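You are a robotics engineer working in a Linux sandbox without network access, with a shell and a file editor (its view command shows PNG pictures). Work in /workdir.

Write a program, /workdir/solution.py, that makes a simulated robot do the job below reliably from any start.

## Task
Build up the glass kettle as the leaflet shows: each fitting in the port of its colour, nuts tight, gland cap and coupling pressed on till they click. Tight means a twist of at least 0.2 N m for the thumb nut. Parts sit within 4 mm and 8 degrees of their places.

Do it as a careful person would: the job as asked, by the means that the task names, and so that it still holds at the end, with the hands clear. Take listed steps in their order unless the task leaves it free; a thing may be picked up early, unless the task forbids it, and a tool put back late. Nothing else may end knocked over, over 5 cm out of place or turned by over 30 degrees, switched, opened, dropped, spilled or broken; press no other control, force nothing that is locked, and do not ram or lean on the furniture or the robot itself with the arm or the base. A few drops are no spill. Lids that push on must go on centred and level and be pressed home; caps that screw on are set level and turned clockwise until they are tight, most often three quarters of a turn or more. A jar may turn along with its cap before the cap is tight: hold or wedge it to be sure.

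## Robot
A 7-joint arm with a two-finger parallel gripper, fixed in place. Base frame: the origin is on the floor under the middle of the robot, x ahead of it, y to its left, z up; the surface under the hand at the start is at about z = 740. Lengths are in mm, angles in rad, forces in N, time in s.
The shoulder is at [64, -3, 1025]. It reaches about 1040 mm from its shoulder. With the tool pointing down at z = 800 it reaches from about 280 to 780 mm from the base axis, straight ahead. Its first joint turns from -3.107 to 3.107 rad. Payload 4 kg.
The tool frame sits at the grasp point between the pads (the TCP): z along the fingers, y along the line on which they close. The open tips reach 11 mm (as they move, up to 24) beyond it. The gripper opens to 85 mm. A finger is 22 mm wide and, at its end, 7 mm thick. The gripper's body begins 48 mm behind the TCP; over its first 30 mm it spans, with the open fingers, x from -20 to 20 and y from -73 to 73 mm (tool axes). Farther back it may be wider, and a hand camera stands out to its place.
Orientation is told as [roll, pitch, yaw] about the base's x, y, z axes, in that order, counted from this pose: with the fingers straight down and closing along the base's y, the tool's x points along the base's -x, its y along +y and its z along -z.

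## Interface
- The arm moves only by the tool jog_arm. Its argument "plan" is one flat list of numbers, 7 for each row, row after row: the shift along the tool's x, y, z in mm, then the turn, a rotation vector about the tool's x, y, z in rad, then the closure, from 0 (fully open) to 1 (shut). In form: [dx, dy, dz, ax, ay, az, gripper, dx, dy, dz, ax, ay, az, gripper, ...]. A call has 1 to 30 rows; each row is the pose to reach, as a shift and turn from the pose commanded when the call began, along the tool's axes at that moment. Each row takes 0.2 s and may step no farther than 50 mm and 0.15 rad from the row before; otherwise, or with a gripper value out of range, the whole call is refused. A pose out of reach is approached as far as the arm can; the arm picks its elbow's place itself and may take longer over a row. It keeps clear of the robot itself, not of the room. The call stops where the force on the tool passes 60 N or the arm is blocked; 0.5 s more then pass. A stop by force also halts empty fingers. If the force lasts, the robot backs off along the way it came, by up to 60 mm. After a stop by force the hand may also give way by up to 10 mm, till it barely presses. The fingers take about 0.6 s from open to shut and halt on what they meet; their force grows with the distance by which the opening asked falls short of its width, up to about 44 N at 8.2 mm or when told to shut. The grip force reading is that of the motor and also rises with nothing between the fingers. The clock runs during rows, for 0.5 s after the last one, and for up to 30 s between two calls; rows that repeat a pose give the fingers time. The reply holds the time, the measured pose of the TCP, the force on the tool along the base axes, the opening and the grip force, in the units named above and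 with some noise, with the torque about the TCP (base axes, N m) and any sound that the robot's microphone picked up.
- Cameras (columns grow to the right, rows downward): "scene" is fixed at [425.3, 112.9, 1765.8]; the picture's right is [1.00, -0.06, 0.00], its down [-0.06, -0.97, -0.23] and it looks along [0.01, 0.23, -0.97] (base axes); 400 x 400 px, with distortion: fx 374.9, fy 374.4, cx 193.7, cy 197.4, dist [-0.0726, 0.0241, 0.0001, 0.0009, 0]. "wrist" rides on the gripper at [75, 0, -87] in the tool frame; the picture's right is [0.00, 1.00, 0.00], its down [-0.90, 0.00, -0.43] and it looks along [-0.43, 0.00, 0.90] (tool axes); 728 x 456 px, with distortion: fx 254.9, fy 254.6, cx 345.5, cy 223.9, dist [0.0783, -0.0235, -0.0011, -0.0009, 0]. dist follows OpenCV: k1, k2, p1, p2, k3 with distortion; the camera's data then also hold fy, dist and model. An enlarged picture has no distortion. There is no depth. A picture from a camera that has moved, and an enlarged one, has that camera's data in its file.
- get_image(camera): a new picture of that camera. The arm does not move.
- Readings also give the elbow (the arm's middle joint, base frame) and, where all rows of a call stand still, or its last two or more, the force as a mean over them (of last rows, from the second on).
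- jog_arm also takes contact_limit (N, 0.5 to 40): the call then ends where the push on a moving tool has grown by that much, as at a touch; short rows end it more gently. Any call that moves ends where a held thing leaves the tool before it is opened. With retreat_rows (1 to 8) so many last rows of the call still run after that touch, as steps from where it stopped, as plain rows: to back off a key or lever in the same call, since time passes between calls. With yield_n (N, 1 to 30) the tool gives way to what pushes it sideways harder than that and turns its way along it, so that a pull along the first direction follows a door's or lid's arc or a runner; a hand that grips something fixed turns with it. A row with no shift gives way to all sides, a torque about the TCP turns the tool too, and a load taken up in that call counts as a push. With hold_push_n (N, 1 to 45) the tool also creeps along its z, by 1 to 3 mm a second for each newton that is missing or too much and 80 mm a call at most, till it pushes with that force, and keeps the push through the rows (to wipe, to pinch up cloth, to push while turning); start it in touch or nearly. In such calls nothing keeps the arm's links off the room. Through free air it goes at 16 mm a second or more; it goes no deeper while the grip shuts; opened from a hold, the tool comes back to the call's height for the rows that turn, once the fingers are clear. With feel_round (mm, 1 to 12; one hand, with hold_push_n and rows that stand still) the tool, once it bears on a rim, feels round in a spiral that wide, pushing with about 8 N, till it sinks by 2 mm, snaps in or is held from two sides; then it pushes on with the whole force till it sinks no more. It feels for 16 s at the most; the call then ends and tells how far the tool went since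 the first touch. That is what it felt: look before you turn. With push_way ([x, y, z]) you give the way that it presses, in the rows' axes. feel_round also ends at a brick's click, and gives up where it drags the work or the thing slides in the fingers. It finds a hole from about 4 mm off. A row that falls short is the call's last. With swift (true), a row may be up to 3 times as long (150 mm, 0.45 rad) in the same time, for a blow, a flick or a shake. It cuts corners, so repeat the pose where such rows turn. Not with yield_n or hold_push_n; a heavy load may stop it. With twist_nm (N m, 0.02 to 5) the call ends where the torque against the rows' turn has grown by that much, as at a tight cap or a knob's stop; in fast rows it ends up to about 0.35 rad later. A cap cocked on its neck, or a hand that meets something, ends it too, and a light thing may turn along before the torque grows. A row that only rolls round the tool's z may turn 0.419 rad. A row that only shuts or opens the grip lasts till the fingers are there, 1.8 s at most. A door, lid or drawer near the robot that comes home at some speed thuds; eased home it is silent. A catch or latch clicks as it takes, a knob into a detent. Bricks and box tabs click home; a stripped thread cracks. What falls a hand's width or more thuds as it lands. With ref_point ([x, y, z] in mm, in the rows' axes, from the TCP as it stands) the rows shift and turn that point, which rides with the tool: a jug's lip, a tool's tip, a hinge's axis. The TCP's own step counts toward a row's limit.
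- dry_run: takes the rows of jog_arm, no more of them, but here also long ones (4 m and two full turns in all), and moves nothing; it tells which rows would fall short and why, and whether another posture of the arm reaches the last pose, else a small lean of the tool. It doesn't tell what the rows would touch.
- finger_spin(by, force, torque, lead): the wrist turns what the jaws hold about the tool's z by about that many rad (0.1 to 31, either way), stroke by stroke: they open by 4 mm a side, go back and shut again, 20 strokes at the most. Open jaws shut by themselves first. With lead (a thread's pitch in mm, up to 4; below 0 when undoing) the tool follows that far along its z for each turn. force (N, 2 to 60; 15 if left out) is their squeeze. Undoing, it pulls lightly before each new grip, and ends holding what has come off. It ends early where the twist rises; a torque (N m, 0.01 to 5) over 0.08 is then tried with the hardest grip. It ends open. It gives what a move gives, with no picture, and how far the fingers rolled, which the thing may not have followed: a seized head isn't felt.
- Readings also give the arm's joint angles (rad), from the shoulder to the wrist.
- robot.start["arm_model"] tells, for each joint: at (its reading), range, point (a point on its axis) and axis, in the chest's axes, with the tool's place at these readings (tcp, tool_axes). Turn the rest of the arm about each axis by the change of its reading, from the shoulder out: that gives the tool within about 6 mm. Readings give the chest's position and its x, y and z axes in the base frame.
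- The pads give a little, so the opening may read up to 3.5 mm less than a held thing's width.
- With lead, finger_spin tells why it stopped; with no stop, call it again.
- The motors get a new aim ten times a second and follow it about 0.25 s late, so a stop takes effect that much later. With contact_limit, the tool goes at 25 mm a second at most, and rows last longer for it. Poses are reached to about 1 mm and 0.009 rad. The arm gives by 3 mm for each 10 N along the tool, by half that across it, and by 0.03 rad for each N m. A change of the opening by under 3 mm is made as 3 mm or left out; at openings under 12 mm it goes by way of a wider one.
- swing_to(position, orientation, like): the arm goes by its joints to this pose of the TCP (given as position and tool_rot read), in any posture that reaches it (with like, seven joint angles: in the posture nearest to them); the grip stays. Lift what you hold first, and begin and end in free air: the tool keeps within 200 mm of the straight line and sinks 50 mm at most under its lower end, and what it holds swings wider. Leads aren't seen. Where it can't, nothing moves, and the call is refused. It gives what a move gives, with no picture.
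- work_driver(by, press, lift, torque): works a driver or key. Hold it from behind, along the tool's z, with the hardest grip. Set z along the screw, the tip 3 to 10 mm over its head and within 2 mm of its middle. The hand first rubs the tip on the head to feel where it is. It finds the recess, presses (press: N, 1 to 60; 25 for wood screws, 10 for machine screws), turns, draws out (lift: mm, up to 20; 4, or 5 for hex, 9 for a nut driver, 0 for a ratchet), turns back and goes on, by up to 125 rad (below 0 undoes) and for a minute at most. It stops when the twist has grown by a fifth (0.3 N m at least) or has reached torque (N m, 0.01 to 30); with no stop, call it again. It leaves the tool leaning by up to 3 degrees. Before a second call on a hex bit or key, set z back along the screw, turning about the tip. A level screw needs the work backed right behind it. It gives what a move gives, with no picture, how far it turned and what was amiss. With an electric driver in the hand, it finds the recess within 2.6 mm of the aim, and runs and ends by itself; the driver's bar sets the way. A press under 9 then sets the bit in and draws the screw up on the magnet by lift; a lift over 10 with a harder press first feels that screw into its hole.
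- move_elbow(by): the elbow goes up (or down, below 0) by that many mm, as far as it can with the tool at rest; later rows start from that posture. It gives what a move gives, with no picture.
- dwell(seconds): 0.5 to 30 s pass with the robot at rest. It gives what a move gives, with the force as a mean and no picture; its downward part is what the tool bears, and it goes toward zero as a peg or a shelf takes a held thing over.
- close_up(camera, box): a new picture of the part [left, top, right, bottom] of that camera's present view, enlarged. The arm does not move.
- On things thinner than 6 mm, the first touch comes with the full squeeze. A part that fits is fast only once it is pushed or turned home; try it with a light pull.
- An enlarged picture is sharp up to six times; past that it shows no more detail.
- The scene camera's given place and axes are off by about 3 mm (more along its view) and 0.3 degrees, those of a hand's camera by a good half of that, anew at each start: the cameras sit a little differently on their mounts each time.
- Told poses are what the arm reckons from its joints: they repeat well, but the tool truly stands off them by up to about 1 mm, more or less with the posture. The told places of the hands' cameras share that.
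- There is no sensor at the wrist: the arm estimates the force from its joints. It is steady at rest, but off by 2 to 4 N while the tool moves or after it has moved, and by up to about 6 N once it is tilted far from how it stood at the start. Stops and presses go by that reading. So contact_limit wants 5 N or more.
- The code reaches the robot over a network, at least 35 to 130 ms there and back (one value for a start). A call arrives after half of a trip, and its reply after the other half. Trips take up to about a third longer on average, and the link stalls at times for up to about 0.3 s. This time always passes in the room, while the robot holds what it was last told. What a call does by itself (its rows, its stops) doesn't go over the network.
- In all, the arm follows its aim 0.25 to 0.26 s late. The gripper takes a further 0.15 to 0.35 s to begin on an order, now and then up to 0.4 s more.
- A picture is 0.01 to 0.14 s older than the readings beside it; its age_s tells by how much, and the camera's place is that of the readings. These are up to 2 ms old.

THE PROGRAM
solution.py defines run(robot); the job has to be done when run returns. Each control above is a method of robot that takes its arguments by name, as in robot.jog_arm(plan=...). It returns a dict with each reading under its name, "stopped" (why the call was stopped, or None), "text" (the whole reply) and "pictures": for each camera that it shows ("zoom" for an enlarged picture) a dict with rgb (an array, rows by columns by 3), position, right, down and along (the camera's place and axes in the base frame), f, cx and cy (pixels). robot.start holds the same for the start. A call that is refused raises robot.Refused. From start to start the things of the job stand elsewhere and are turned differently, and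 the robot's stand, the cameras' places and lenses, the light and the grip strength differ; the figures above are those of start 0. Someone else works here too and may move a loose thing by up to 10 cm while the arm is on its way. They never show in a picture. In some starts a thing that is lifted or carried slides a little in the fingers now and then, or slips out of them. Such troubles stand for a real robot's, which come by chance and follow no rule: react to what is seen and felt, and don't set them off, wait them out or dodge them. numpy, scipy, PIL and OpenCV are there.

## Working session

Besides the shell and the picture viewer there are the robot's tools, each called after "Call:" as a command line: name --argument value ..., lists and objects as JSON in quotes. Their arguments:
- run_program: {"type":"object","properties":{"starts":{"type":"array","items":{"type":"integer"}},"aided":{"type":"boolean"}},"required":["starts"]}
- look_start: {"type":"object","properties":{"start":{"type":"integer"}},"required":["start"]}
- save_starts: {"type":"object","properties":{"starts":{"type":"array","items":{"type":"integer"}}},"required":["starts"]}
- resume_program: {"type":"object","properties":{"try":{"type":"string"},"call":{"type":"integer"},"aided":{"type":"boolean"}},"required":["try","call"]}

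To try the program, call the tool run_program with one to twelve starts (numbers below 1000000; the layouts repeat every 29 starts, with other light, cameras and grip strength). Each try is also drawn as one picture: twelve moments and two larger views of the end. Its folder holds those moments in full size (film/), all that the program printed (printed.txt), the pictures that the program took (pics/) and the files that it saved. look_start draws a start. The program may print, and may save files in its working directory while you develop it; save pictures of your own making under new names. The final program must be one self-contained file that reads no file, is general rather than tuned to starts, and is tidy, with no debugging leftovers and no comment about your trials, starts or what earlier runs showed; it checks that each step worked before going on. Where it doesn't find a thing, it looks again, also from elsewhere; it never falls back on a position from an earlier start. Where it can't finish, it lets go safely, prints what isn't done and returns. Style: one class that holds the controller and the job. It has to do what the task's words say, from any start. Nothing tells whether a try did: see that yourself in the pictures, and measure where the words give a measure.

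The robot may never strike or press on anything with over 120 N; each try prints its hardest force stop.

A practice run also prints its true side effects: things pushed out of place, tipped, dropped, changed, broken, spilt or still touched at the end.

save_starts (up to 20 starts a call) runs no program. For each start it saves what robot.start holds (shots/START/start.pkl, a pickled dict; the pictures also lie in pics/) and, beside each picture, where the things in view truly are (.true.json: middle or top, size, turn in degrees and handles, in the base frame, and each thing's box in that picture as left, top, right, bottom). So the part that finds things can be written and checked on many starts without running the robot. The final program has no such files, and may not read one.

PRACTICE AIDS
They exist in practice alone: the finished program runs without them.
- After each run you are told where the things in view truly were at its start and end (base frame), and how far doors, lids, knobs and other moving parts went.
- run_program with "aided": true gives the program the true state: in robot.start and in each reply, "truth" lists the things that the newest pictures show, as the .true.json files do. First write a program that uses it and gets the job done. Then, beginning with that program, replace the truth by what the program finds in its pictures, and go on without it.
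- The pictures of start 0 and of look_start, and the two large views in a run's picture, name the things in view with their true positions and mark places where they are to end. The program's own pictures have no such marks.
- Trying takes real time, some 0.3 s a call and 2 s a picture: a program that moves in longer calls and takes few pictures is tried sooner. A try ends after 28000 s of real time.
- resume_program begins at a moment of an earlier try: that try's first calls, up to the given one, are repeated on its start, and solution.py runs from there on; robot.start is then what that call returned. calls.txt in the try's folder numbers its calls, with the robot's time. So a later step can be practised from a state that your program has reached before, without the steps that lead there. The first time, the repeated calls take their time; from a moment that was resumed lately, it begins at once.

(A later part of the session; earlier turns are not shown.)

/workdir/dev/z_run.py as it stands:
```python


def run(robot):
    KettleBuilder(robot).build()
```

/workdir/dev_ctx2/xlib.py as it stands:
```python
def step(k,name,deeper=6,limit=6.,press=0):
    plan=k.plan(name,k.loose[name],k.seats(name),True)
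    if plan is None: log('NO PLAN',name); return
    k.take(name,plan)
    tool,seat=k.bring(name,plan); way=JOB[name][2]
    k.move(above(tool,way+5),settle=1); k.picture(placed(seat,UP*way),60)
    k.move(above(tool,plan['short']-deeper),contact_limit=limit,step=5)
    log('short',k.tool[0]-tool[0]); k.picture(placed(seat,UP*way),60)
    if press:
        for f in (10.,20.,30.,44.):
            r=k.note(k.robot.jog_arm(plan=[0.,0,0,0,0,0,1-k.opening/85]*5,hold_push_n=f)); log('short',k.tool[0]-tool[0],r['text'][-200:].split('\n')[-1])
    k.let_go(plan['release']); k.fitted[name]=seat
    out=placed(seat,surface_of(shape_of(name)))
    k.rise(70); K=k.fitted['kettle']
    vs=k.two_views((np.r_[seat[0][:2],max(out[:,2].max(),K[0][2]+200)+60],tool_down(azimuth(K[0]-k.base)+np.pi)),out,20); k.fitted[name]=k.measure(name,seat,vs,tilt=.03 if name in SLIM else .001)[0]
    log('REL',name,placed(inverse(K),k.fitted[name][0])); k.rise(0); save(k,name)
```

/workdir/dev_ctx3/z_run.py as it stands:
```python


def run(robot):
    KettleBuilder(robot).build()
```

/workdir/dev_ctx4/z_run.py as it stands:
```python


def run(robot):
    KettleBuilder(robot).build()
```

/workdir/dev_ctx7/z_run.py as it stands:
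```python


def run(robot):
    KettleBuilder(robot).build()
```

```bash
cd /workdir && ls && wc -l dev/[a-h]_*.py dev/z_run.py && cat build.py && df -h . | tail -1
```

```text
B
C
L
S
build.py
dev
dev_ctx2
dev_ctx3
dev_ctx4
dev_ctx7
ed.py
mont.py
pics
runs
shots
solution.py
start0
truth.py
zm.py
    90 dev/a_geom.py
   128 dev/b_models.py
   379 dev/c_vision.py
   257 dev/d_find.py
   163 dev/e_scenery.py
   292 dev/f_arm.py
   215 dev/g_look.py
   455 dev/h_job.py
     4 dev/z_run.py
  1983 total
import glob,sys,base64,zlib
# usage: build.py [exp.py [state.pkl]]  -> solution.py ; without argument the final program
parts=[open(f).read() for f in sorted(glob.glob('/workdir/dev/[a-h]_*.py'))]
if len(sys.argv)>1:
    state=base64.b64encode(zlib.compress(open(sys.argv[2],'rb').read())) if len(sys.argv)>2 else None
    parts+=['\n\n_STATE=%r\n'%state,open('/workdir/dev/devhooks.py').read(),open('/workdir/dev/xlib.py').read(),open(sys.argv[1]).read()]
else: parts+=[open('/workdir/dev/z_run.py').read()]
open('/workdir/solution.py','w').write(''.join(parts))
/dev/vda        252G  3.9G   78G   5% /
```

```bash
cd /workdir && cat dev/a_*.py dev/b_*.py
```

```text
"""Builds up the glass kettle in the order of its leaflet.

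Every part is described as one or more solids of revolution. The hand camera finds the parts by
their colours and measures them by fitting their edges, on the bench, in the fingers and in place.
Lengths are in mm, angles in rad; a pose is a pair (origin, axes) in the base frame.
"""
import contextlib
import itertools
from functools import lru_cache

import cv2
import numpy as np
from scipy import ndimage
from scipy.spatial import cKDTree
from scipy.spatial.transform import Rotation

UP = np.array([0.0, 0.0, 1.0])
TOOL_DOWN = np.diag([-1.0, 1.0, -1.0])
TABLE_Z = 740.0
CAMERA_AT = np.array([75.0, 0.0, -87.5])
CAMERA_LEAN = 0.4454
WRIST_LENGTH = 310.0
OPEN = 85.0
GIVE = 0.15  # mm that the arm gives sideways for each newton


# ---------------------------------------------------------------- geometry

def unit(v):
    v = np.asarray(v, float)
    return v / np.maximum(np.linalg.norm(v, axis=-1, keepdims=True), 1e-12)


def turn(vector):
    """Rotation matrices for rotation vectors."""
    return Rotation.from_rotvec(np.array(vector, float)).as_matrix()


def turn_of(matrix):
    """Rotation vectors for rotation matrices."""
    return Rotation.from_matrix(matrix).as_rotvec()


def heading(angle):
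    return np.stack([np.cos(angle), np.sin(angle), np.zeros_like(angle)], -1)


def azimuth(v):
    return np.arctan2(v[1], v[0])


def wrap(angle):
    return (angle + np.pi) % (2 * np.pi) - np.pi


def angle_between(a, b):
    return np.arccos(np.clip(unit(a) @ unit(b), -1, 1))


def frame(z, x=(0.8, 0.6, 0.01)):
    """Axes with the given z, and x as near to the given one as can be."""
    z = unit(z)
    y = unit(np.cross(z, x))
    return np.stack([np.cross(y, z), y, z], -1)


def tool_down(yaw, lean=0.0):
    """Tool axes with the fingers down; the camera is on the side opposite to yaw."""
    return turn(UP * yaw) @ TOOL_DOWN @ turn([0, lean, 0])


def compose(a, b):
    return a[0] + a[1] @ b[0], a[1] @ b[1]


def inverse(a):
    return -a[1].T @ a[0], a[1].T


def placed(pose, points):
    return pose[0] + np.asarray(points, float) @ pose[1].T


def sphere(count):
    """Evenly spread directions."""
    k = np.arange(count) + 0.5
    z = 1 - 2 * k / count
    return heading(k * np.pi * (3 - 5 ** 0.5)) * np.sqrt(1 - z * z)[:, None] + z[:, None] * UP


# ---------------------------------------------------------------- the parts and the hand

RED, YELLOW, BLUE, GREEN, BLACK, HOLE, WHITE, STEEL, MIRROR, GLASS, COIL, BLADES, AIR = range(13)

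DIAL_FOOT, SHAFT_FOOT = 79.5, 165.0
STUDS = 72.0 * heading(np.radians([90.0, 210.0, 330.0]))
PORTS = dict(zip((RED, YELLOW, BLUE), 37.0 * heading(np.radians([270.0, 30.0, 150.0]))))


def solid(*outline, at=(0.0, 0.0)):
    """Faces (x, y, r0, h0, r1, h1, material) of a solid of revolution.

    The outline lists radius and height, and the material wherever it changes.
    """
    faces, material = [], None
    for a, b in zip(outline, outline[1:]):
        material = a[2] if len(a) > 2 else material
        faces.append((at[0], at[1], a[0], a[1], b[0], b[1] + 0.01 * (a[1] == b[1]), material))
    return faces


SHAPES = {name: np.array(faces, float) for name, faces in {
    "kettle": solid((83, 89.3, BLACK), (83, 95.3), (55.5, 95.3))
    + solid((61.5, 96, GLASS), (61.5, 104), (49.7, 104), (49.7, 92))
    + solid((11, 29, WHITE), (11, 41), (8.3, 41), (5.4, 38), (5.4, 29))
    + sum((solid((4, 95.3, STEEL), (4, 139), (3, 140, WHITE), (0, 140), at=p) for p in STUDS), []),
    "stud": solid((4, 0, STEEL), (4, 17), (3, 18, WHITE), (0, 18)),
    "shaft": solid((5, 0, STEEL), (5, 9), (2.5, 15, WHITE), (0, 15)),
    "dial": solid((17, 0, MIRROR), (17, 9.5), (16, 10.5, WHITE), (1.8, 10.5, HOLE), (0, 10.5)),
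    "ring": solid((44, 0, RED), (60, 0), (60, 12), (44, 12), (44, 0)),
    "stirrer": solid((0, 0, STEEL), (3.5, 0), (5, 1.5), (5, 18, WHITE), (9, 18, BLADES), (9, 19), (25, 19),
                     (25, 35), (9, 35), (9, 36, WHITE), (5, 36, STEEL), (5, 174), (2.5, 180), (0, 180)),
    "plate": solid((0, 0, BLACK), (61, 0), (61, 10), (13.4, 10, MIRROR), (13.4, 44, WHITE), (10.7, 44, STEEL),
                   (9.4, 42.8, HOLE), (9.4, 0))
    + sum((solid((4.8, 0, BLACK), (11, 0), (11, 10), (4.8, 10, HOLE), (4.8, 0), (0, 0), at=p)
           for p in STUDS), [])
    + sum((solid((13.4, 10, colour), (13.4, 26), (10.7, 26), (9.4, 24.8), (9.4, 10.1, HOLE), (0, 10.1), at=p)
           for colour, p in PORTS.items()), []),
    "nut": solid((4.1, 0, WHITE), (8, 0, MIRROR), (8, 5, WHITE), (12.4, 5, MIRROR), (12.4, 17, WHITE),
                 (4.1, 17, HOLE), (4.1, 0)),
    "gland": solid((5.4, 0, WHITE), (7.5, 0), (9, 2), (9, 21), (13, 21), (13, 37), (8.6, 37), (8.6, 45),
                   (7.7, 46), (5.4, 46, HOLE), (5.4, 0)),
    "cap": solid((9, 0, BLACK), (13, 0), (13, 13), (12, 14), (5.3, 14, HOLE), (5.3, 10), (9, 10), (9, 0)),
    "coupling": solid((5.2, 15, HOLE), (5.2, 0, GREEN), (11, 0), (11, 22), (0, 22)),
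    "pocket": solid((0, 0, STEEL), (2.5, 0), (4.5, 2.7), (4.5, 46), (7, 46), (9, 49), (9, 68, RED), (12, 68),
                    (12, 84), (5.7, 84), (2.9, 81, HOLE), (2.9, 70), (0, 70)),
    "thermometer": solid((0, 0, STEEL), (0.7, 0), (2.5, 4), (2.5, 72), (8, 72), (8, 78), (15.5, 78), (17, 79.5),
                         (17, 89), (16, 90, WHITE), (1.8, 90, BLACK), (0, 90)),
    "funnel": solid((0, 0, GLASS), (2.5, 0), (4, 12), (7, 12), (9, 15), (9, 34, YELLOW), (12, 34), (12, 43),
                    (6, 43, GLASS), (6, 60), (17, 72), (17, 103), (12, 111), (12, 129, WHITE), (8.3, 129, GLASS),
                    (8.3, 111))
    + sum((solid((17.3, h - 0.4, YELLOW), (17.3, h + 0.8)) for h in (78, 86, 94, 102)), []),
    "stopper": solid((0, 0, YELLOW), (5.5, 0), (7, 2), (7, 14), (11, 14), (11, 28), (9.5, 30), (0, 30)),
    "condenser": solid((6, 0, GLASS), (7, 0), (9, 3), (9, 22, BLUE), (12, 22), (12, 31), (8, 31, GLASS),
                       (16, 38, COIL), (16, 102, GLASS), (12, 107), (12, 126, WHITE), (8.3, 126, GLASS),
                       (8.3, 107)),
    "nozzle": solid((2, 0, BLUE), (5.5, 0), (7, 2), (7, 14), (11, 14), (11, 27), (9.2, 29), (4.7, 29),
                    (4.7, 45.5), (3, 49), (2, 49, HOLE), (2, 0)),
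}.items()}


def shape_of(name):
    return name.split()[0]


def length_of(shape):
    return round(SHAPES[shape][:, [3, 5]].max(), 1)


def finger_reach(width):
    """How far the finger tips stand beyond the TCP at an opening."""
    return np.sqrt(57.5 ** 2 - (width / 2 - 5.7) ** 2) - 33.0


def hand_boxes(width):
    """The fingers, palm, camera and wrist as boxes (low corner, high corner) in the tool frame."""
    w, tip, boxes = width / 2, finger_reach(width), []
    for half, thick, near, far in ((11, 8, 0, 38), (8, 14.5, 5, 38), (14, 25, 38, 47), (19.5, 32, 47, 75)):
        boxes += [((-half, w, tip - far), (half, w + thick, tip - near)),
                  ((-half, -w - thick, tip - far), (half, -w, tip - near))]
    return np.array(boxes + [((-20, -73, -104), (20, 73, -48)), ((-38, -38, -260), (38, 38, -103)),
                             ((-55, -20, -121), (-30, 20, -84)), ((38, -14, -125), (98, 14, -84)),
                             ((35, -48, -168), (78, 48, -138)), ((-58, -58, -365), (58, 58, -250))], float)


def sight_boxes(width):
    """What of the hand stands in its own camera's view."""
    boxes = hand_boxes(width)[:9]
    boxes[8, 1, 2] = -54.5
    return boxes


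def body_of(shape):
    """The faces of a shape, for the kettle with a wall round its stand."""
    return np.vstack([SHAPES[shape]] + [(0, 0, 83, 0, 83, 89, GLASS)] * (shape == "kettle"))


@lru_cache(maxsize=None)
def surface_of(shape):
    """Points a few mm apart all over a shape."""
    points = []
    for x, y, r0, h0, r1, h1, _ in body_of(shape):
        for share in np.linspace(0, 1, int(np.hypot(r1 - r0, h1 - h0) / 6) + 2):
            r, h = r0 + share * (r1 - r0), h0 + share * (h1 - h0)
            count = 4 * int(np.clip(r, 2, 5 + r / 5))
            points.append([x, y, h] + r * heading(np.arange(count) * 2 * np.pi / count))
    return np.unique(np.vstack(points).round(1), axis=0)


def box_of(shape):
    return np.array([(surface_of(shape).min(0), surface_of(shape).max(0))])


def gap_between(boxes, points, cap=40.0):
    """The least gap between boxes and points; below zero where they overlap."""
    points = points[((points > boxes[:, 0].min(0) - cap) & (points < boxes[:, 1].max(0) + cap)).all(1)][:, None]
    return np.maximum(boxes[:, 0] - points, points - boxes[:, 1]).max(-1).min(initial=cap)


def height_of(pose, boxes):
    """How far boxes at a pose keep above the table."""
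    return pose[0][2] + (boxes * pose[1][2]).min(1).sum(-1).min() - TABLE_Z


def clearance(pose, boxes, points, floor):
    return min(gap_between(boxes, (points - pose[0]) @ pose[1]), height_of(pose, boxes) - floor)
```

```bash
cd /workdir && cat dev/c_*.py
```

```text
# ---------------------------------------------------------------- pictures

#                     red  yellow  blue  green  black  hole  white
TYPICAL = np.array([(200, 62, 60), (235, 190, 60), (55, 90, 175), (55, 135, 75), (55, 55, 56), (15, 15, 15),
                    (200, 200, 198)] + 6 * [(100, 120, 108)], float)
OPPONENT = np.array([(1 / 3, 1 / 3, 1 / 3), (1.5, -1.5, 0), (0, -1.5, 1.5)])
MAT_TINT = np.array([-0.19, 0.0, -0.11])
RED_MAP, YELLOW_MAP, BLUE_MAP, GREEN_MAP, DARK_MAP, LIGHT_MAP, MAT_MAP, BLUE_MAT_MAP, EDGE_MAP = range(9)


def balance_of(pictures):
    """Gains that bring the green mat in these pictures to a standard colour and brightness."""
    logs = np.vstack([np.log(cv2.blur(p["rgb"].astype(np.float32), (5, 5))[::3, ::3] + 1).reshape(-1, 3)
                      for p in pictures])
    tint = logs[:, [0, 2]] - logs[:, [1]]
    greenish = (tint[:, 0] < -0.06) & (tint[:, 1] < 0.03) & (tint.sum(1) < -0.14) & (tint.sum(1) > -0.55)
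    if greenish.sum() < 100:
        return np.ones(3)
    centre = np.median(tint[greenish], 0)
    for _ in range(3):
        mat = np.linalg.norm(tint - centre, axis=1) < 0.07
        centre = np.median(tint[mat], 0)
    return np.exp(MAT_TINT - [centre[0], 0, centre[1]]) * 120 / np.exp(np.median(logs[mat, 1]))


def make_view(picture, gains, mount=None, width=None):
    """A picture with its camera's pose; for the hand camera, corrected by how it sits on its mount."""
    rgb = picture["rgb"]
    if "dist" in picture:
        lens = np.array([(picture["f"], 0, picture["cx"]), (0, picture["fy"], picture["cy"]), (0, 0, 1)])
        plain = np.array([(picture["f"], 0, picture["cx"]), (0, picture["f"], picture["cy"]), (0, 0, 1)])
        rgb = cv2.undistort(rgb, lens, np.array(picture["dist"], float), None, plain)
    axes = frame(picture["along"], picture["right"])
    view = {"rgb": rgb, "gains": np.float32(gains), "f": picture["f"], "width": width,
            "centre": np.array([picture["cx"], picture["cy"]]),
            "eye": np.array(picture["position"], float), "axes": axes}
    if mount is not None:
        tool_axes = axes @ camera_axes().T
        view["tool"] = (view["eye"] - tool_axes @ CAMERA_AT, tool_axes)
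        remount(view, mount)
    return view


def joined(pictures):
    """One picture out of several enlarged ones that were taken from the same place."""
    scales = pictures[0]["f"] / np.array([[p["f"]] for p in pictures])
    corners = -scales * [(p["cx"], p["cy"]) for p in pictures]
    low, high = corners.min(0), (corners + scales * [p["rgb"].shape[1::-1] for p in pictures]).max(0)
    width, height = np.round(high - low).astype(int)
    rgb = np.zeros((height, width, 3), np.uint8)
    for picture, scale, corner in zip(pictures, scales, corners):
        cv2.warpAffine(picture["rgb"], np.c_[scale * np.eye(2), corner - low], (width, height), rgb,
                       cv2.INTER_LINEAR, cv2.BORDER_TRANSPARENT)
    return {**pictures[0], "rgb": rgb, "cx": -low[0], "cy": -low[1]}


def reframed(view, rgb, corner=0, scale=1.0):
    """The view with a cut or scaled picture."""
    kept = {key: view[key] for key in view if key not in ("open", "maps", "opponent")}
    return {**kept, "rgb": rgb, "f": scale * view["f"], "centre": scale * (view["centre"] - corner + 0.5) - 0.5}


def halved(view):
    return reframed(view, cv2.resize(view["rgb"], None, fx=0.5, fy=0.5, interpolation=cv2.INTER_AREA), scale=0.5)


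def cut_out(view, points, border):
    """The part of a view that shows these points and so many mm round them."""
    pixels, depth = project(view, points)
    pad, size = border * view["f"] / depth.min(), np.array(view["rgb"].shape[1::-1])
    low = np.clip(pixels.min(0) - pad, 0, size - 16).astype(int)
    high = np.clip(pixels.max(0) + pad, low + 16, size).astype(int)
    return reframed(view, view["rgb"][low[1]:high[1], low[0]:high[0]], low)


def camera_axes():
    return frame([-np.sin(CAMERA_LEAN), 0, np.cos(CAMERA_LEAN)], [0, 1, 0])


def remount(view, mount):
    view["eye"], view["axes"] = compose(view["tool"], (CAMERA_AT + mount[:3], turn(mount[3:]) @ camera_axes()))


def project(view, points):
    """Pixels and depths of points."""
    local = (points - view["eye"]) @ view["axes"]
    depth = np.maximum(local[..., 2], 1.0)
    return view["f"] * local[..., :2] / depth[..., None] + view["centre"], depth


def rays_of(view, pixels):
    slopes = (np.asarray(pixels, float) - view["centre"]) / view["f"]
    return unit(np.concatenate([slopes, np.ones(slopes.shape[:-1] + (1,))], -1) @ view["axes"].T)


def in_picture(view, pixels, margin=0):
    height, width = view["rgb"].shape[:2]
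    return ((pixels >= margin) & (pixels <= np.array([width, height]) - 1 - margin)).all(-1)


def rectify(view, image, grid, height):
    """The image as it falls on a level plane, on a grid (pose of its corner, cell, columns and rows)."""
    (corner, axes), cell, size = grid
    lens = np.array([(view["f"], 0, view["centre"][0]), (0, view["f"], view["centre"][1]), (0, 0, 1)])
    to_camera = view["axes"].T @ np.stack([cell * axes[:, 0], cell * axes[:, 1], corner + height * UP - view["eye"]], 1)
    plane = cv2.warpPerspective(image, lens @ to_camera, size, flags=cv2.INTER_LINEAR | cv2.WARP_INVERSE_MAP)
    plane[to_camera[2, 0] * np.arange(size[0]) + to_camera[2, 1] * np.arange(size[1])[:, None] < -to_camera[2, 2]] = 0
    return plane


def grid_round(centre, axes, half_x, half_y, cell):
    corner = np.r_[centre[:2], TABLE_Z] - axes @ [half_x, half_y, 0]
    return (corner, axes), cell, (int(2 * half_x / cell) + 1, int(2 * half_y / cell) + 1)


def grid_points(grid, rows, columns, heights):
    return placed(grid[0], np.stack([columns * grid[1], rows * grid[1], heights], -1))


def ring_mean(image, inner, outer, cell):
    """The mean of a grid over a ring round each cell."""
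    offsets = np.arange(-int(outer / cell) - 1, int(outer / cell) + 2) * cell
    radius = np.hypot(offsets, offsets[:, None])
    mask = np.clip((outer - radius) / cell + 0.5, 0, 1) * (np.clip((radius - inner) / cell + 0.5, 0, 1) if inner else 1)
    return cv2.filter2D(image, -1, np.float32(mask / mask.sum()), borderType=cv2.BORDER_CONSTANT)


def behind_hand(view, points):
    """Which points the hand hides from its own camera."""
    if "tool" not in view:
        return np.zeros(len(points), bool)
    to_tool = inverse(view["tool"])
    eye = placed(to_tool, view["eye"])
    ways = placed(to_tool, points) - eye + 1e-9
    spans = (sight_boxes(view["width"] + 2)[None] - eye) / ways[:, None, None]
    enter, leave = spans.min(2).max(-1), spans.max(2).min(-1)
    return ((enter < leave) & (enter < 1) & (leave > 0)).any(1)


def open_part(view):
    """Mask of the pixels that show the room and not the hand."""
    if "open" not in view:
        mask = (view["rgb"].max(-1) > 0).astype(np.uint8)
        if "tool" in view:
            for box in sight_boxes(view["width"]):
                corners = np.array(list(itertools.product(*(box + [[-2], [2]]).T)))
                pixels = project(view, placed(view["tool"], corners))[0]
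                cv2.fillConvexPoly(mask, cv2.convexHull(np.clip(pixels, -2e4, 2e4).astype(np.int32)), 0)
        view["open"] = mask
    return view["open"]


def colour_maps(view):
    """How far (0 to 255) each pixel is red, yellow, blue, green, dark, light, green mat or blue mat."""
    if "maps" not in view:
        def above(value, level, softness):
            return np.clip(0.5 + (value - level) / softness, 0, 1)

        logs = np.log(cv2.GaussianBlur(view["rgb"] * view["gains"], (0, 0), 0.8) + 3)
        u, v = logs[..., 0] - logs[..., 1], logs[..., 2] - logs[..., 1]
        light = logs.max(-1) - np.log(123, dtype=np.float32)
        red = above(u, 0.42, 0.2) * above(v, -0.5, 0.2)
        yellow = above(-v, 0.4, 0.2) * above(u, -0.1, 0.1) * (1 - red)
        blue = above(v, 0.33, 0.14)
        green = above(-u, 0.43, 0.15) * above(-v, 0.2, 0.1)
        rest = np.clip(1 - red - yellow - blue - green, 0, 1)
        lit = above(light, -0.95, 0.3)
        mat = rest * lit * above(-u - 0.6 * v, 0.14, 0.08) * above(-u, 0.08, 0.05) * above(-v, 0.0, 0.06)
        blue_mat = (rest - mat) * lit * above(v - u, 0.2, 0.1)
        grey = rest - mat - blue_mat
        pale = above(light, -0.1, 0.3)
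        maps = np.stack([red, yellow, blue, green, grey * (1 - pale), grey * pale, mat, blue_mat], -1)
        view["maps"] = (255 * maps * open_part(view)[..., None]).astype(np.uint8)
    return view["maps"]


def edge_map(view):
    """How far (0 to 1) each pixel lies on an edge."""
    logs = np.log(cv2.GaussianBlur(view["rgb"] @ view["gains"], (0, 0), 0.7) + 40)
    return np.clip(cv2.morphologyEx(logs, cv2.MORPH_GRADIENT, np.ones((3, 3))) / 0.15 - 0.3, 0, 1) * open_part(view)


def cast(faces, eye, rays):
    """Distance to and material of what rays from an eye meet first, all in a shape's own frame."""
    x, y, r0, h0, r1, h1, material = faces.T
    slope = (r1 - r0) / (h1 - h0)
    ex, ey, radius = eye[0] - x, eye[1] - y, r0 + slope * (eye[2] - h0)
    dx, dy, dz = rays.T[:, :, None]
    a = dx * dx + dy * dy - (slope * dz) ** 2 + 1e-12
    b = ex * dx + ey * dy - radius * slope * dz
    square = b * b - a * (ex * ex + ey * ey - radius * radius)
    root = np.sqrt(np.maximum(square, 0))
    nearest = np.full(square.shape, np.inf)
    for t in ((-b - root) / a, (-b + root) / a):
        share = (eye[2] + t * dz - h0) / (h1 - h0)
        nearest = np.where((square > 0) & (t > 0) & (share >= 0) & (share <= 1), np.minimum(nearest, t), nearest)
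    distance = nearest.min(1)
    return distance, np.where(np.isfinite(distance), material[nearest.argmin(1)], AIR).astype(int)


def outline_of(faces, eye, spacing):
    """Points and directions along all rims and flanks of a shape, and which of them are flanks."""
    points, ways, flank = [], [], []
    rims = np.unique(np.vstack([faces[:, :4], faces[:, [0, 1, 4, 5]]]).round(1), axis=0)
    for x, y, r, h in rims[rims[:, 2] > 1]:
        count = int(np.clip(2 * np.pi * r / spacing, 12, 140))
        out = heading(np.arange(count) * 2 * np.pi / count)
        points.append([x, y, h] + r * out)
        ways.append(np.cross(UP, out))
        flank += [False] * count
    for x, y, r0, h0, r1, h1, _ in faces[np.abs(faces[:, 5] - faces[:, 3]) > 2.5]:
        count = int(np.clip(abs(h1 - h0) / spacing, 1, 40))
        slope = (r1 - r0) / (h1 - h0)
        h = h0 + (h1 - h0) * (np.arange(count) + 0.5) / count
        r = r0 + slope * (h - h0)
        cosine = (r[0] + slope * (eye[2] - h[0])) / max(np.hypot(eye[0] - x, eye[1] - y), 1e-6)
        for side in (-1, 1) if abs(cosine) < 1 else ():
            out = heading(azimuth(eye[:2] - [x, y]) + side * np.arccos(cosine))
            points.append([x, y, 0] + r[:, None] * out + h[:, None] * UP)
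            ways.append(np.tile(unit(slope * out + UP), (count, 1)))
            flank += [True] * count
    return np.vstack(points), np.vstack(ways), np.array(flank)


def opponent_of(view):
    """The picture as brightness, two colour differences and greyness, which highlights and shade leave alone."""
    if "opponent" not in view:
        rgb = cv2.GaussianBlur(view["rgb"] * view["gains"], (0, 0), 0.8)
        logs = np.log(rgb + 6)
        grey = -330 * np.hypot(logs[..., 0] - logs[..., 1] - 0.04, logs[..., 2] - logs[..., 1])
        view["opponent"] = np.dstack([rgb @ np.float32(OPPONENT.T), np.maximum(grey, -100)])
    return view["opponent"]


def sample(image, pixels):
    return cv2.remap(image, np.float32(pixels), None, cv2.INTER_LINEAR, borderMode=cv2.BORDER_REPLICATE)


def edges_of(shape, pose, view, others=()):
    """The edges of a shape that a view should show, each with the change of colour across it."""
    faces = SHAPES[shape]
    eye = placed(inverse(pose), view["eye"])
    points, ways, flank = outline_of(faces, eye, max(1.5, 4 * np.linalg.norm(eye) / view["f"]))
    keep = in_picture(view, project(view, placed(pose, points))[0], 3) & ~behind_hand(view, placed(pose, points))
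    points, ways, flank = points[keep], ways[keep], flank[keep]
    across = unit(np.cross(ways, points - eye))
    (near_a, a), (near_b, b) = (cast(faces, eye, unit(points + side * across - eye)) for side in (0.3, -0.3))
    distance = np.linalg.norm(points - eye, axis=1)
    keep = (np.maximum(near_a, near_b) > distance - 1.0) & (np.minimum(near_a, near_b) < distance + 4.0)
    keep &= (a != BLADES) & (b != BLADES) & ~((a == b) & (flank | np.isin(a, (GLASS, COIL, HOLE, MIRROR, BLACK))))
    keep &= ~(np.isin(a, (GLASS, COIL)) & np.isin(b, (GLASS, COIL)))
    for other, other_pose in others:
        to_other = inverse(other_pose)
        origin = placed(to_other, view["eye"])
        keep &= cast(SHAPES[other], origin, unit(placed(to_other, placed(pose, points)) - origin))[0] > distance - 0.5
    if keep.sum() <= 10:
        return None
    points, across, flank = points[keep], across[keep] * np.where(a > b, -1, 1)[keep, None], flank[keep]
    a, b = np.minimum(a, b)[keep], np.maximum(a, b)[keep]
    change = (TYPICAL[a] - TYPICAL[b]) @ OPPONENT.T
    change[(a <= GREEN) & (b != HOLE), 0] = 0
    change = np.c_[unit(change), np.zeros(len(a))]
    unsigned = (a == b) | (a > WHITE)
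    shiny = np.isin(a, (STEEL, MIRROR)) & (b == AIR)
    weight = np.where(shiny & flank, 0.15, np.where(unsigned, 0.4, 1.0))
    beyond = sample(opponent_of(view), project(view, placed(pose, points - 3.5 * across))[0][None])[0]
    sight = unit(eye)
    mirrors_ceiling = (sight * [1, 1, -1]) @ pose[1][2] > 0.3
    grey = (a == STEEL) & (b == AIR) & (beyond[:, 3] < -40) & mirrors_ceiling
    change[grey], unsigned[grey], weight[grey] = (0, 0, 0, 1), False, 1.0
    points = points + 0.45 * across * (grey & flank)[:, None]
    return {"points": points, "across": across, "change": change, "unsigned": unsigned, "weight": weight}


def edge_pixels(edges, pose, view):
    """Where the edges lie in the picture, the directions across them, and their size of a pixel."""
    pixels, depth = project(view, placed(pose, edges["points"]))
    normals = unit(project(view, placed(pose, edges["points"] + edges["across"]))[0] - pixels)
    return pixels, normals, depth / view["f"]


def edge_strength(edges, view, pixels, normals, blur=0.8):
    """Contrast of the expected kind, and the brightness, at a row of pixels for each edge."""
    image = cv2.GaussianBlur(opponent_of(view), (0, 0), blur) if blur > 0.8 else opponent_of(view)
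    across, along = 1.5 * blur * normals[:, None], normals[:, None, ::-1] * [1, -1]
    a, b = (sum(sample(image, pixels + side * across + k * along) for k in (-1.5, 0, 1.5)) / 3 for side in (1, -1))
    signed = np.maximum(np.einsum("nkc,nc->nk", a - b, edges["change"]), 0)
    contrast = np.where(edges["unsigned"][:, None], np.linalg.norm((a - b)[..., :3], axis=-1), signed)
    return contrast, (a[..., 0] + b[..., 0]) / 2 + 25


def nearest_edges(edges, pose, view, reach):
    """For each edge: how far off (mm) the likeliest edge within reach lies, and how distinct it is."""
    pixels, normals, scale = edge_pixels(edges, pose, view)
    span = max(reach / np.median(scale), 2.0)
    stride = max(0.5, span / 30)
    steps = np.arange(-np.ceil(span / stride) - 1, np.ceil(span / stride) + 2) * stride
    contrast, brightness = edge_strength(edges, view, pixels[:, None] + steps[:, None] * normals[:, None], normals)
    left, mid, right = contrast[:, :-2], contrast[:, 1:-1], contrast[:, 2:]
    relative = mid / brightness[:, 1:-1]
    merit = ((mid >= left) & (mid > right)) * relative ** 2 / (relative ** 2 + 0.09 ** 2)
    best = (merit * np.exp(-(steps[1:-1] / span) ** 2)).argmax(1)
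    rows = np.arange(len(best))
    left, mid, right = left[rows, best], mid[rows, best], right[rows, best]
    offset = steps[1:-1][best] + stride * np.clip((right - left) / (2 * (2 * mid - left - right) + 1e-6), -0.5, 0.5)
    crossing = edge_strength({**edges, "unsigned": rows >= 0}, view, (pixels + offset[:, None] * normals)[:, None],
                             normals[:, ::-1] * [1, -1])[0][:, 0]
    return offset * scale, merit[rows, best] / (1 + (crossing / (0.45 * mid + 3)) ** 4), scale


def best_shift(pairs, pose, shifts, step):
    """Of shifts that lie a step apart, the one that lays a pose's edges on the most contrast in their views."""
    total = 0
    for edges, view in pairs:
        pixels, normals, scale = edge_pixels(edges, pose, view)
        centre, stride = placed(pose, edges["points"].mean(0)), max(step / np.median(scale), 1.0)
        moves = np.round((project(view, centre + shifts)[0] - project(view, centre)[0]) / stride)
        moves, index = np.unique(moves, axis=0, return_inverse=True)
        contrast, brightness = edge_strength(edges, view, pixels[:, None] + stride * moves, normals, max(0.6 * stride, 0.8))
        total = total + (edges["weight"] @ (contrast / (contrast + 0.15 * brightness)))[index.ravel()]
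    return shifts[total.argmax()]


def fit(shape, pose, views, spread, search=0.0, reach=2.0, finest=0.7, others=(), mount=None, about=None,
        axes=np.eye(3)):
    """Fits a pose to the edges in some views.

    spread tells how far the pose may be off (three shifts, three turns, along axes and about a point).
    With mount, the hand camera's place on its mount is fitted too, in place.
    Returns the pose and the share of its edges that the views bear out.
    """
    middle = UP * length_of(shape) / 2 if about is None else about
    start = (placed(pose, middle), pose[1])
    basis = np.kron(np.eye(2), axes)
    count = 6 if mount is None else 12
    belief = np.diag(1 / np.array([1.0] * 6 + [2.0] * 3 + [0.004] * 3) ** 2)[:count, :count]
    belief[:6, :6] = basis @ np.diag(1 / np.array(spread, float) ** 2) @ basis.T

    def visible():
        pairs = [(edges_of(shape, pose, view, others), view) for view in views]
        return [pair for pair in pairs if pair[0]]

    pairs = visible()
    if pairs and search:
        step = max(0.6, search / (9 if min(spread[:3]) > 1 else 18))
        counts = [int(min(search, 2 * s) / step) for s in spread[:3]]
        shifts = step * np.array(list(itertools.product(*(range(-n, n + 1) for n in counts)))) @ axes.T
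        pose = (pose[0] + best_shift(pairs, pose, shifts, step), pose[1])
    support = 0.0
    for k, within in enumerate(np.geomspace(reach, finest, 9)):
        pairs = visible() if k % 3 == 0 else pairs
        if not pairs:
            return pose, 0.0
        centre = placed(pose, middle)
        state = np.r_[centre - start[0], turn_of(pose[1] @ start[1].T), () if mount is None else mount]
        normal, gradient, borne, due = belief.copy(), -belief @ state, 0.0, 0.0
        for edges, view in pairs:
            offset, merit, scale = nearest_edges(edges, pose, view, within)
            points, across = placed(pose, edges["points"]), edges["across"] @ pose[1].T
            rows = [across, np.cross(points - centre, across)]
            if mount is not None:
                rows += [-across @ view["tool"][1], -np.cross(points - view["eye"], across) @ view["tool"][1]]
            rows = np.hstack(rows)
            noise = 0.35 * within + 0.3 * scale
            weight = edges["weight"] * merit / (1 + (offset / noise) ** 2) / noise ** 2
            normal += rows.T @ (rows * weight[:, None])
            gradient += rows.T @ (offset * weight)
            borne += edges["weight"] @ (merit * (np.abs(offset) < 0.65 * finest + 0.7 * scale))
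            due += edges["weight"].sum()
        change = np.linalg.solve(normal, gradient)
        rotation = turn(change[3:6]) @ pose[1]
        pose, support = (centre + change[:3] - rotation @ middle, rotation), borne / due
        if mount is not None:
            mount += change[6:]
            for view in views:
                remount(view, mount)
    return pose, support
```

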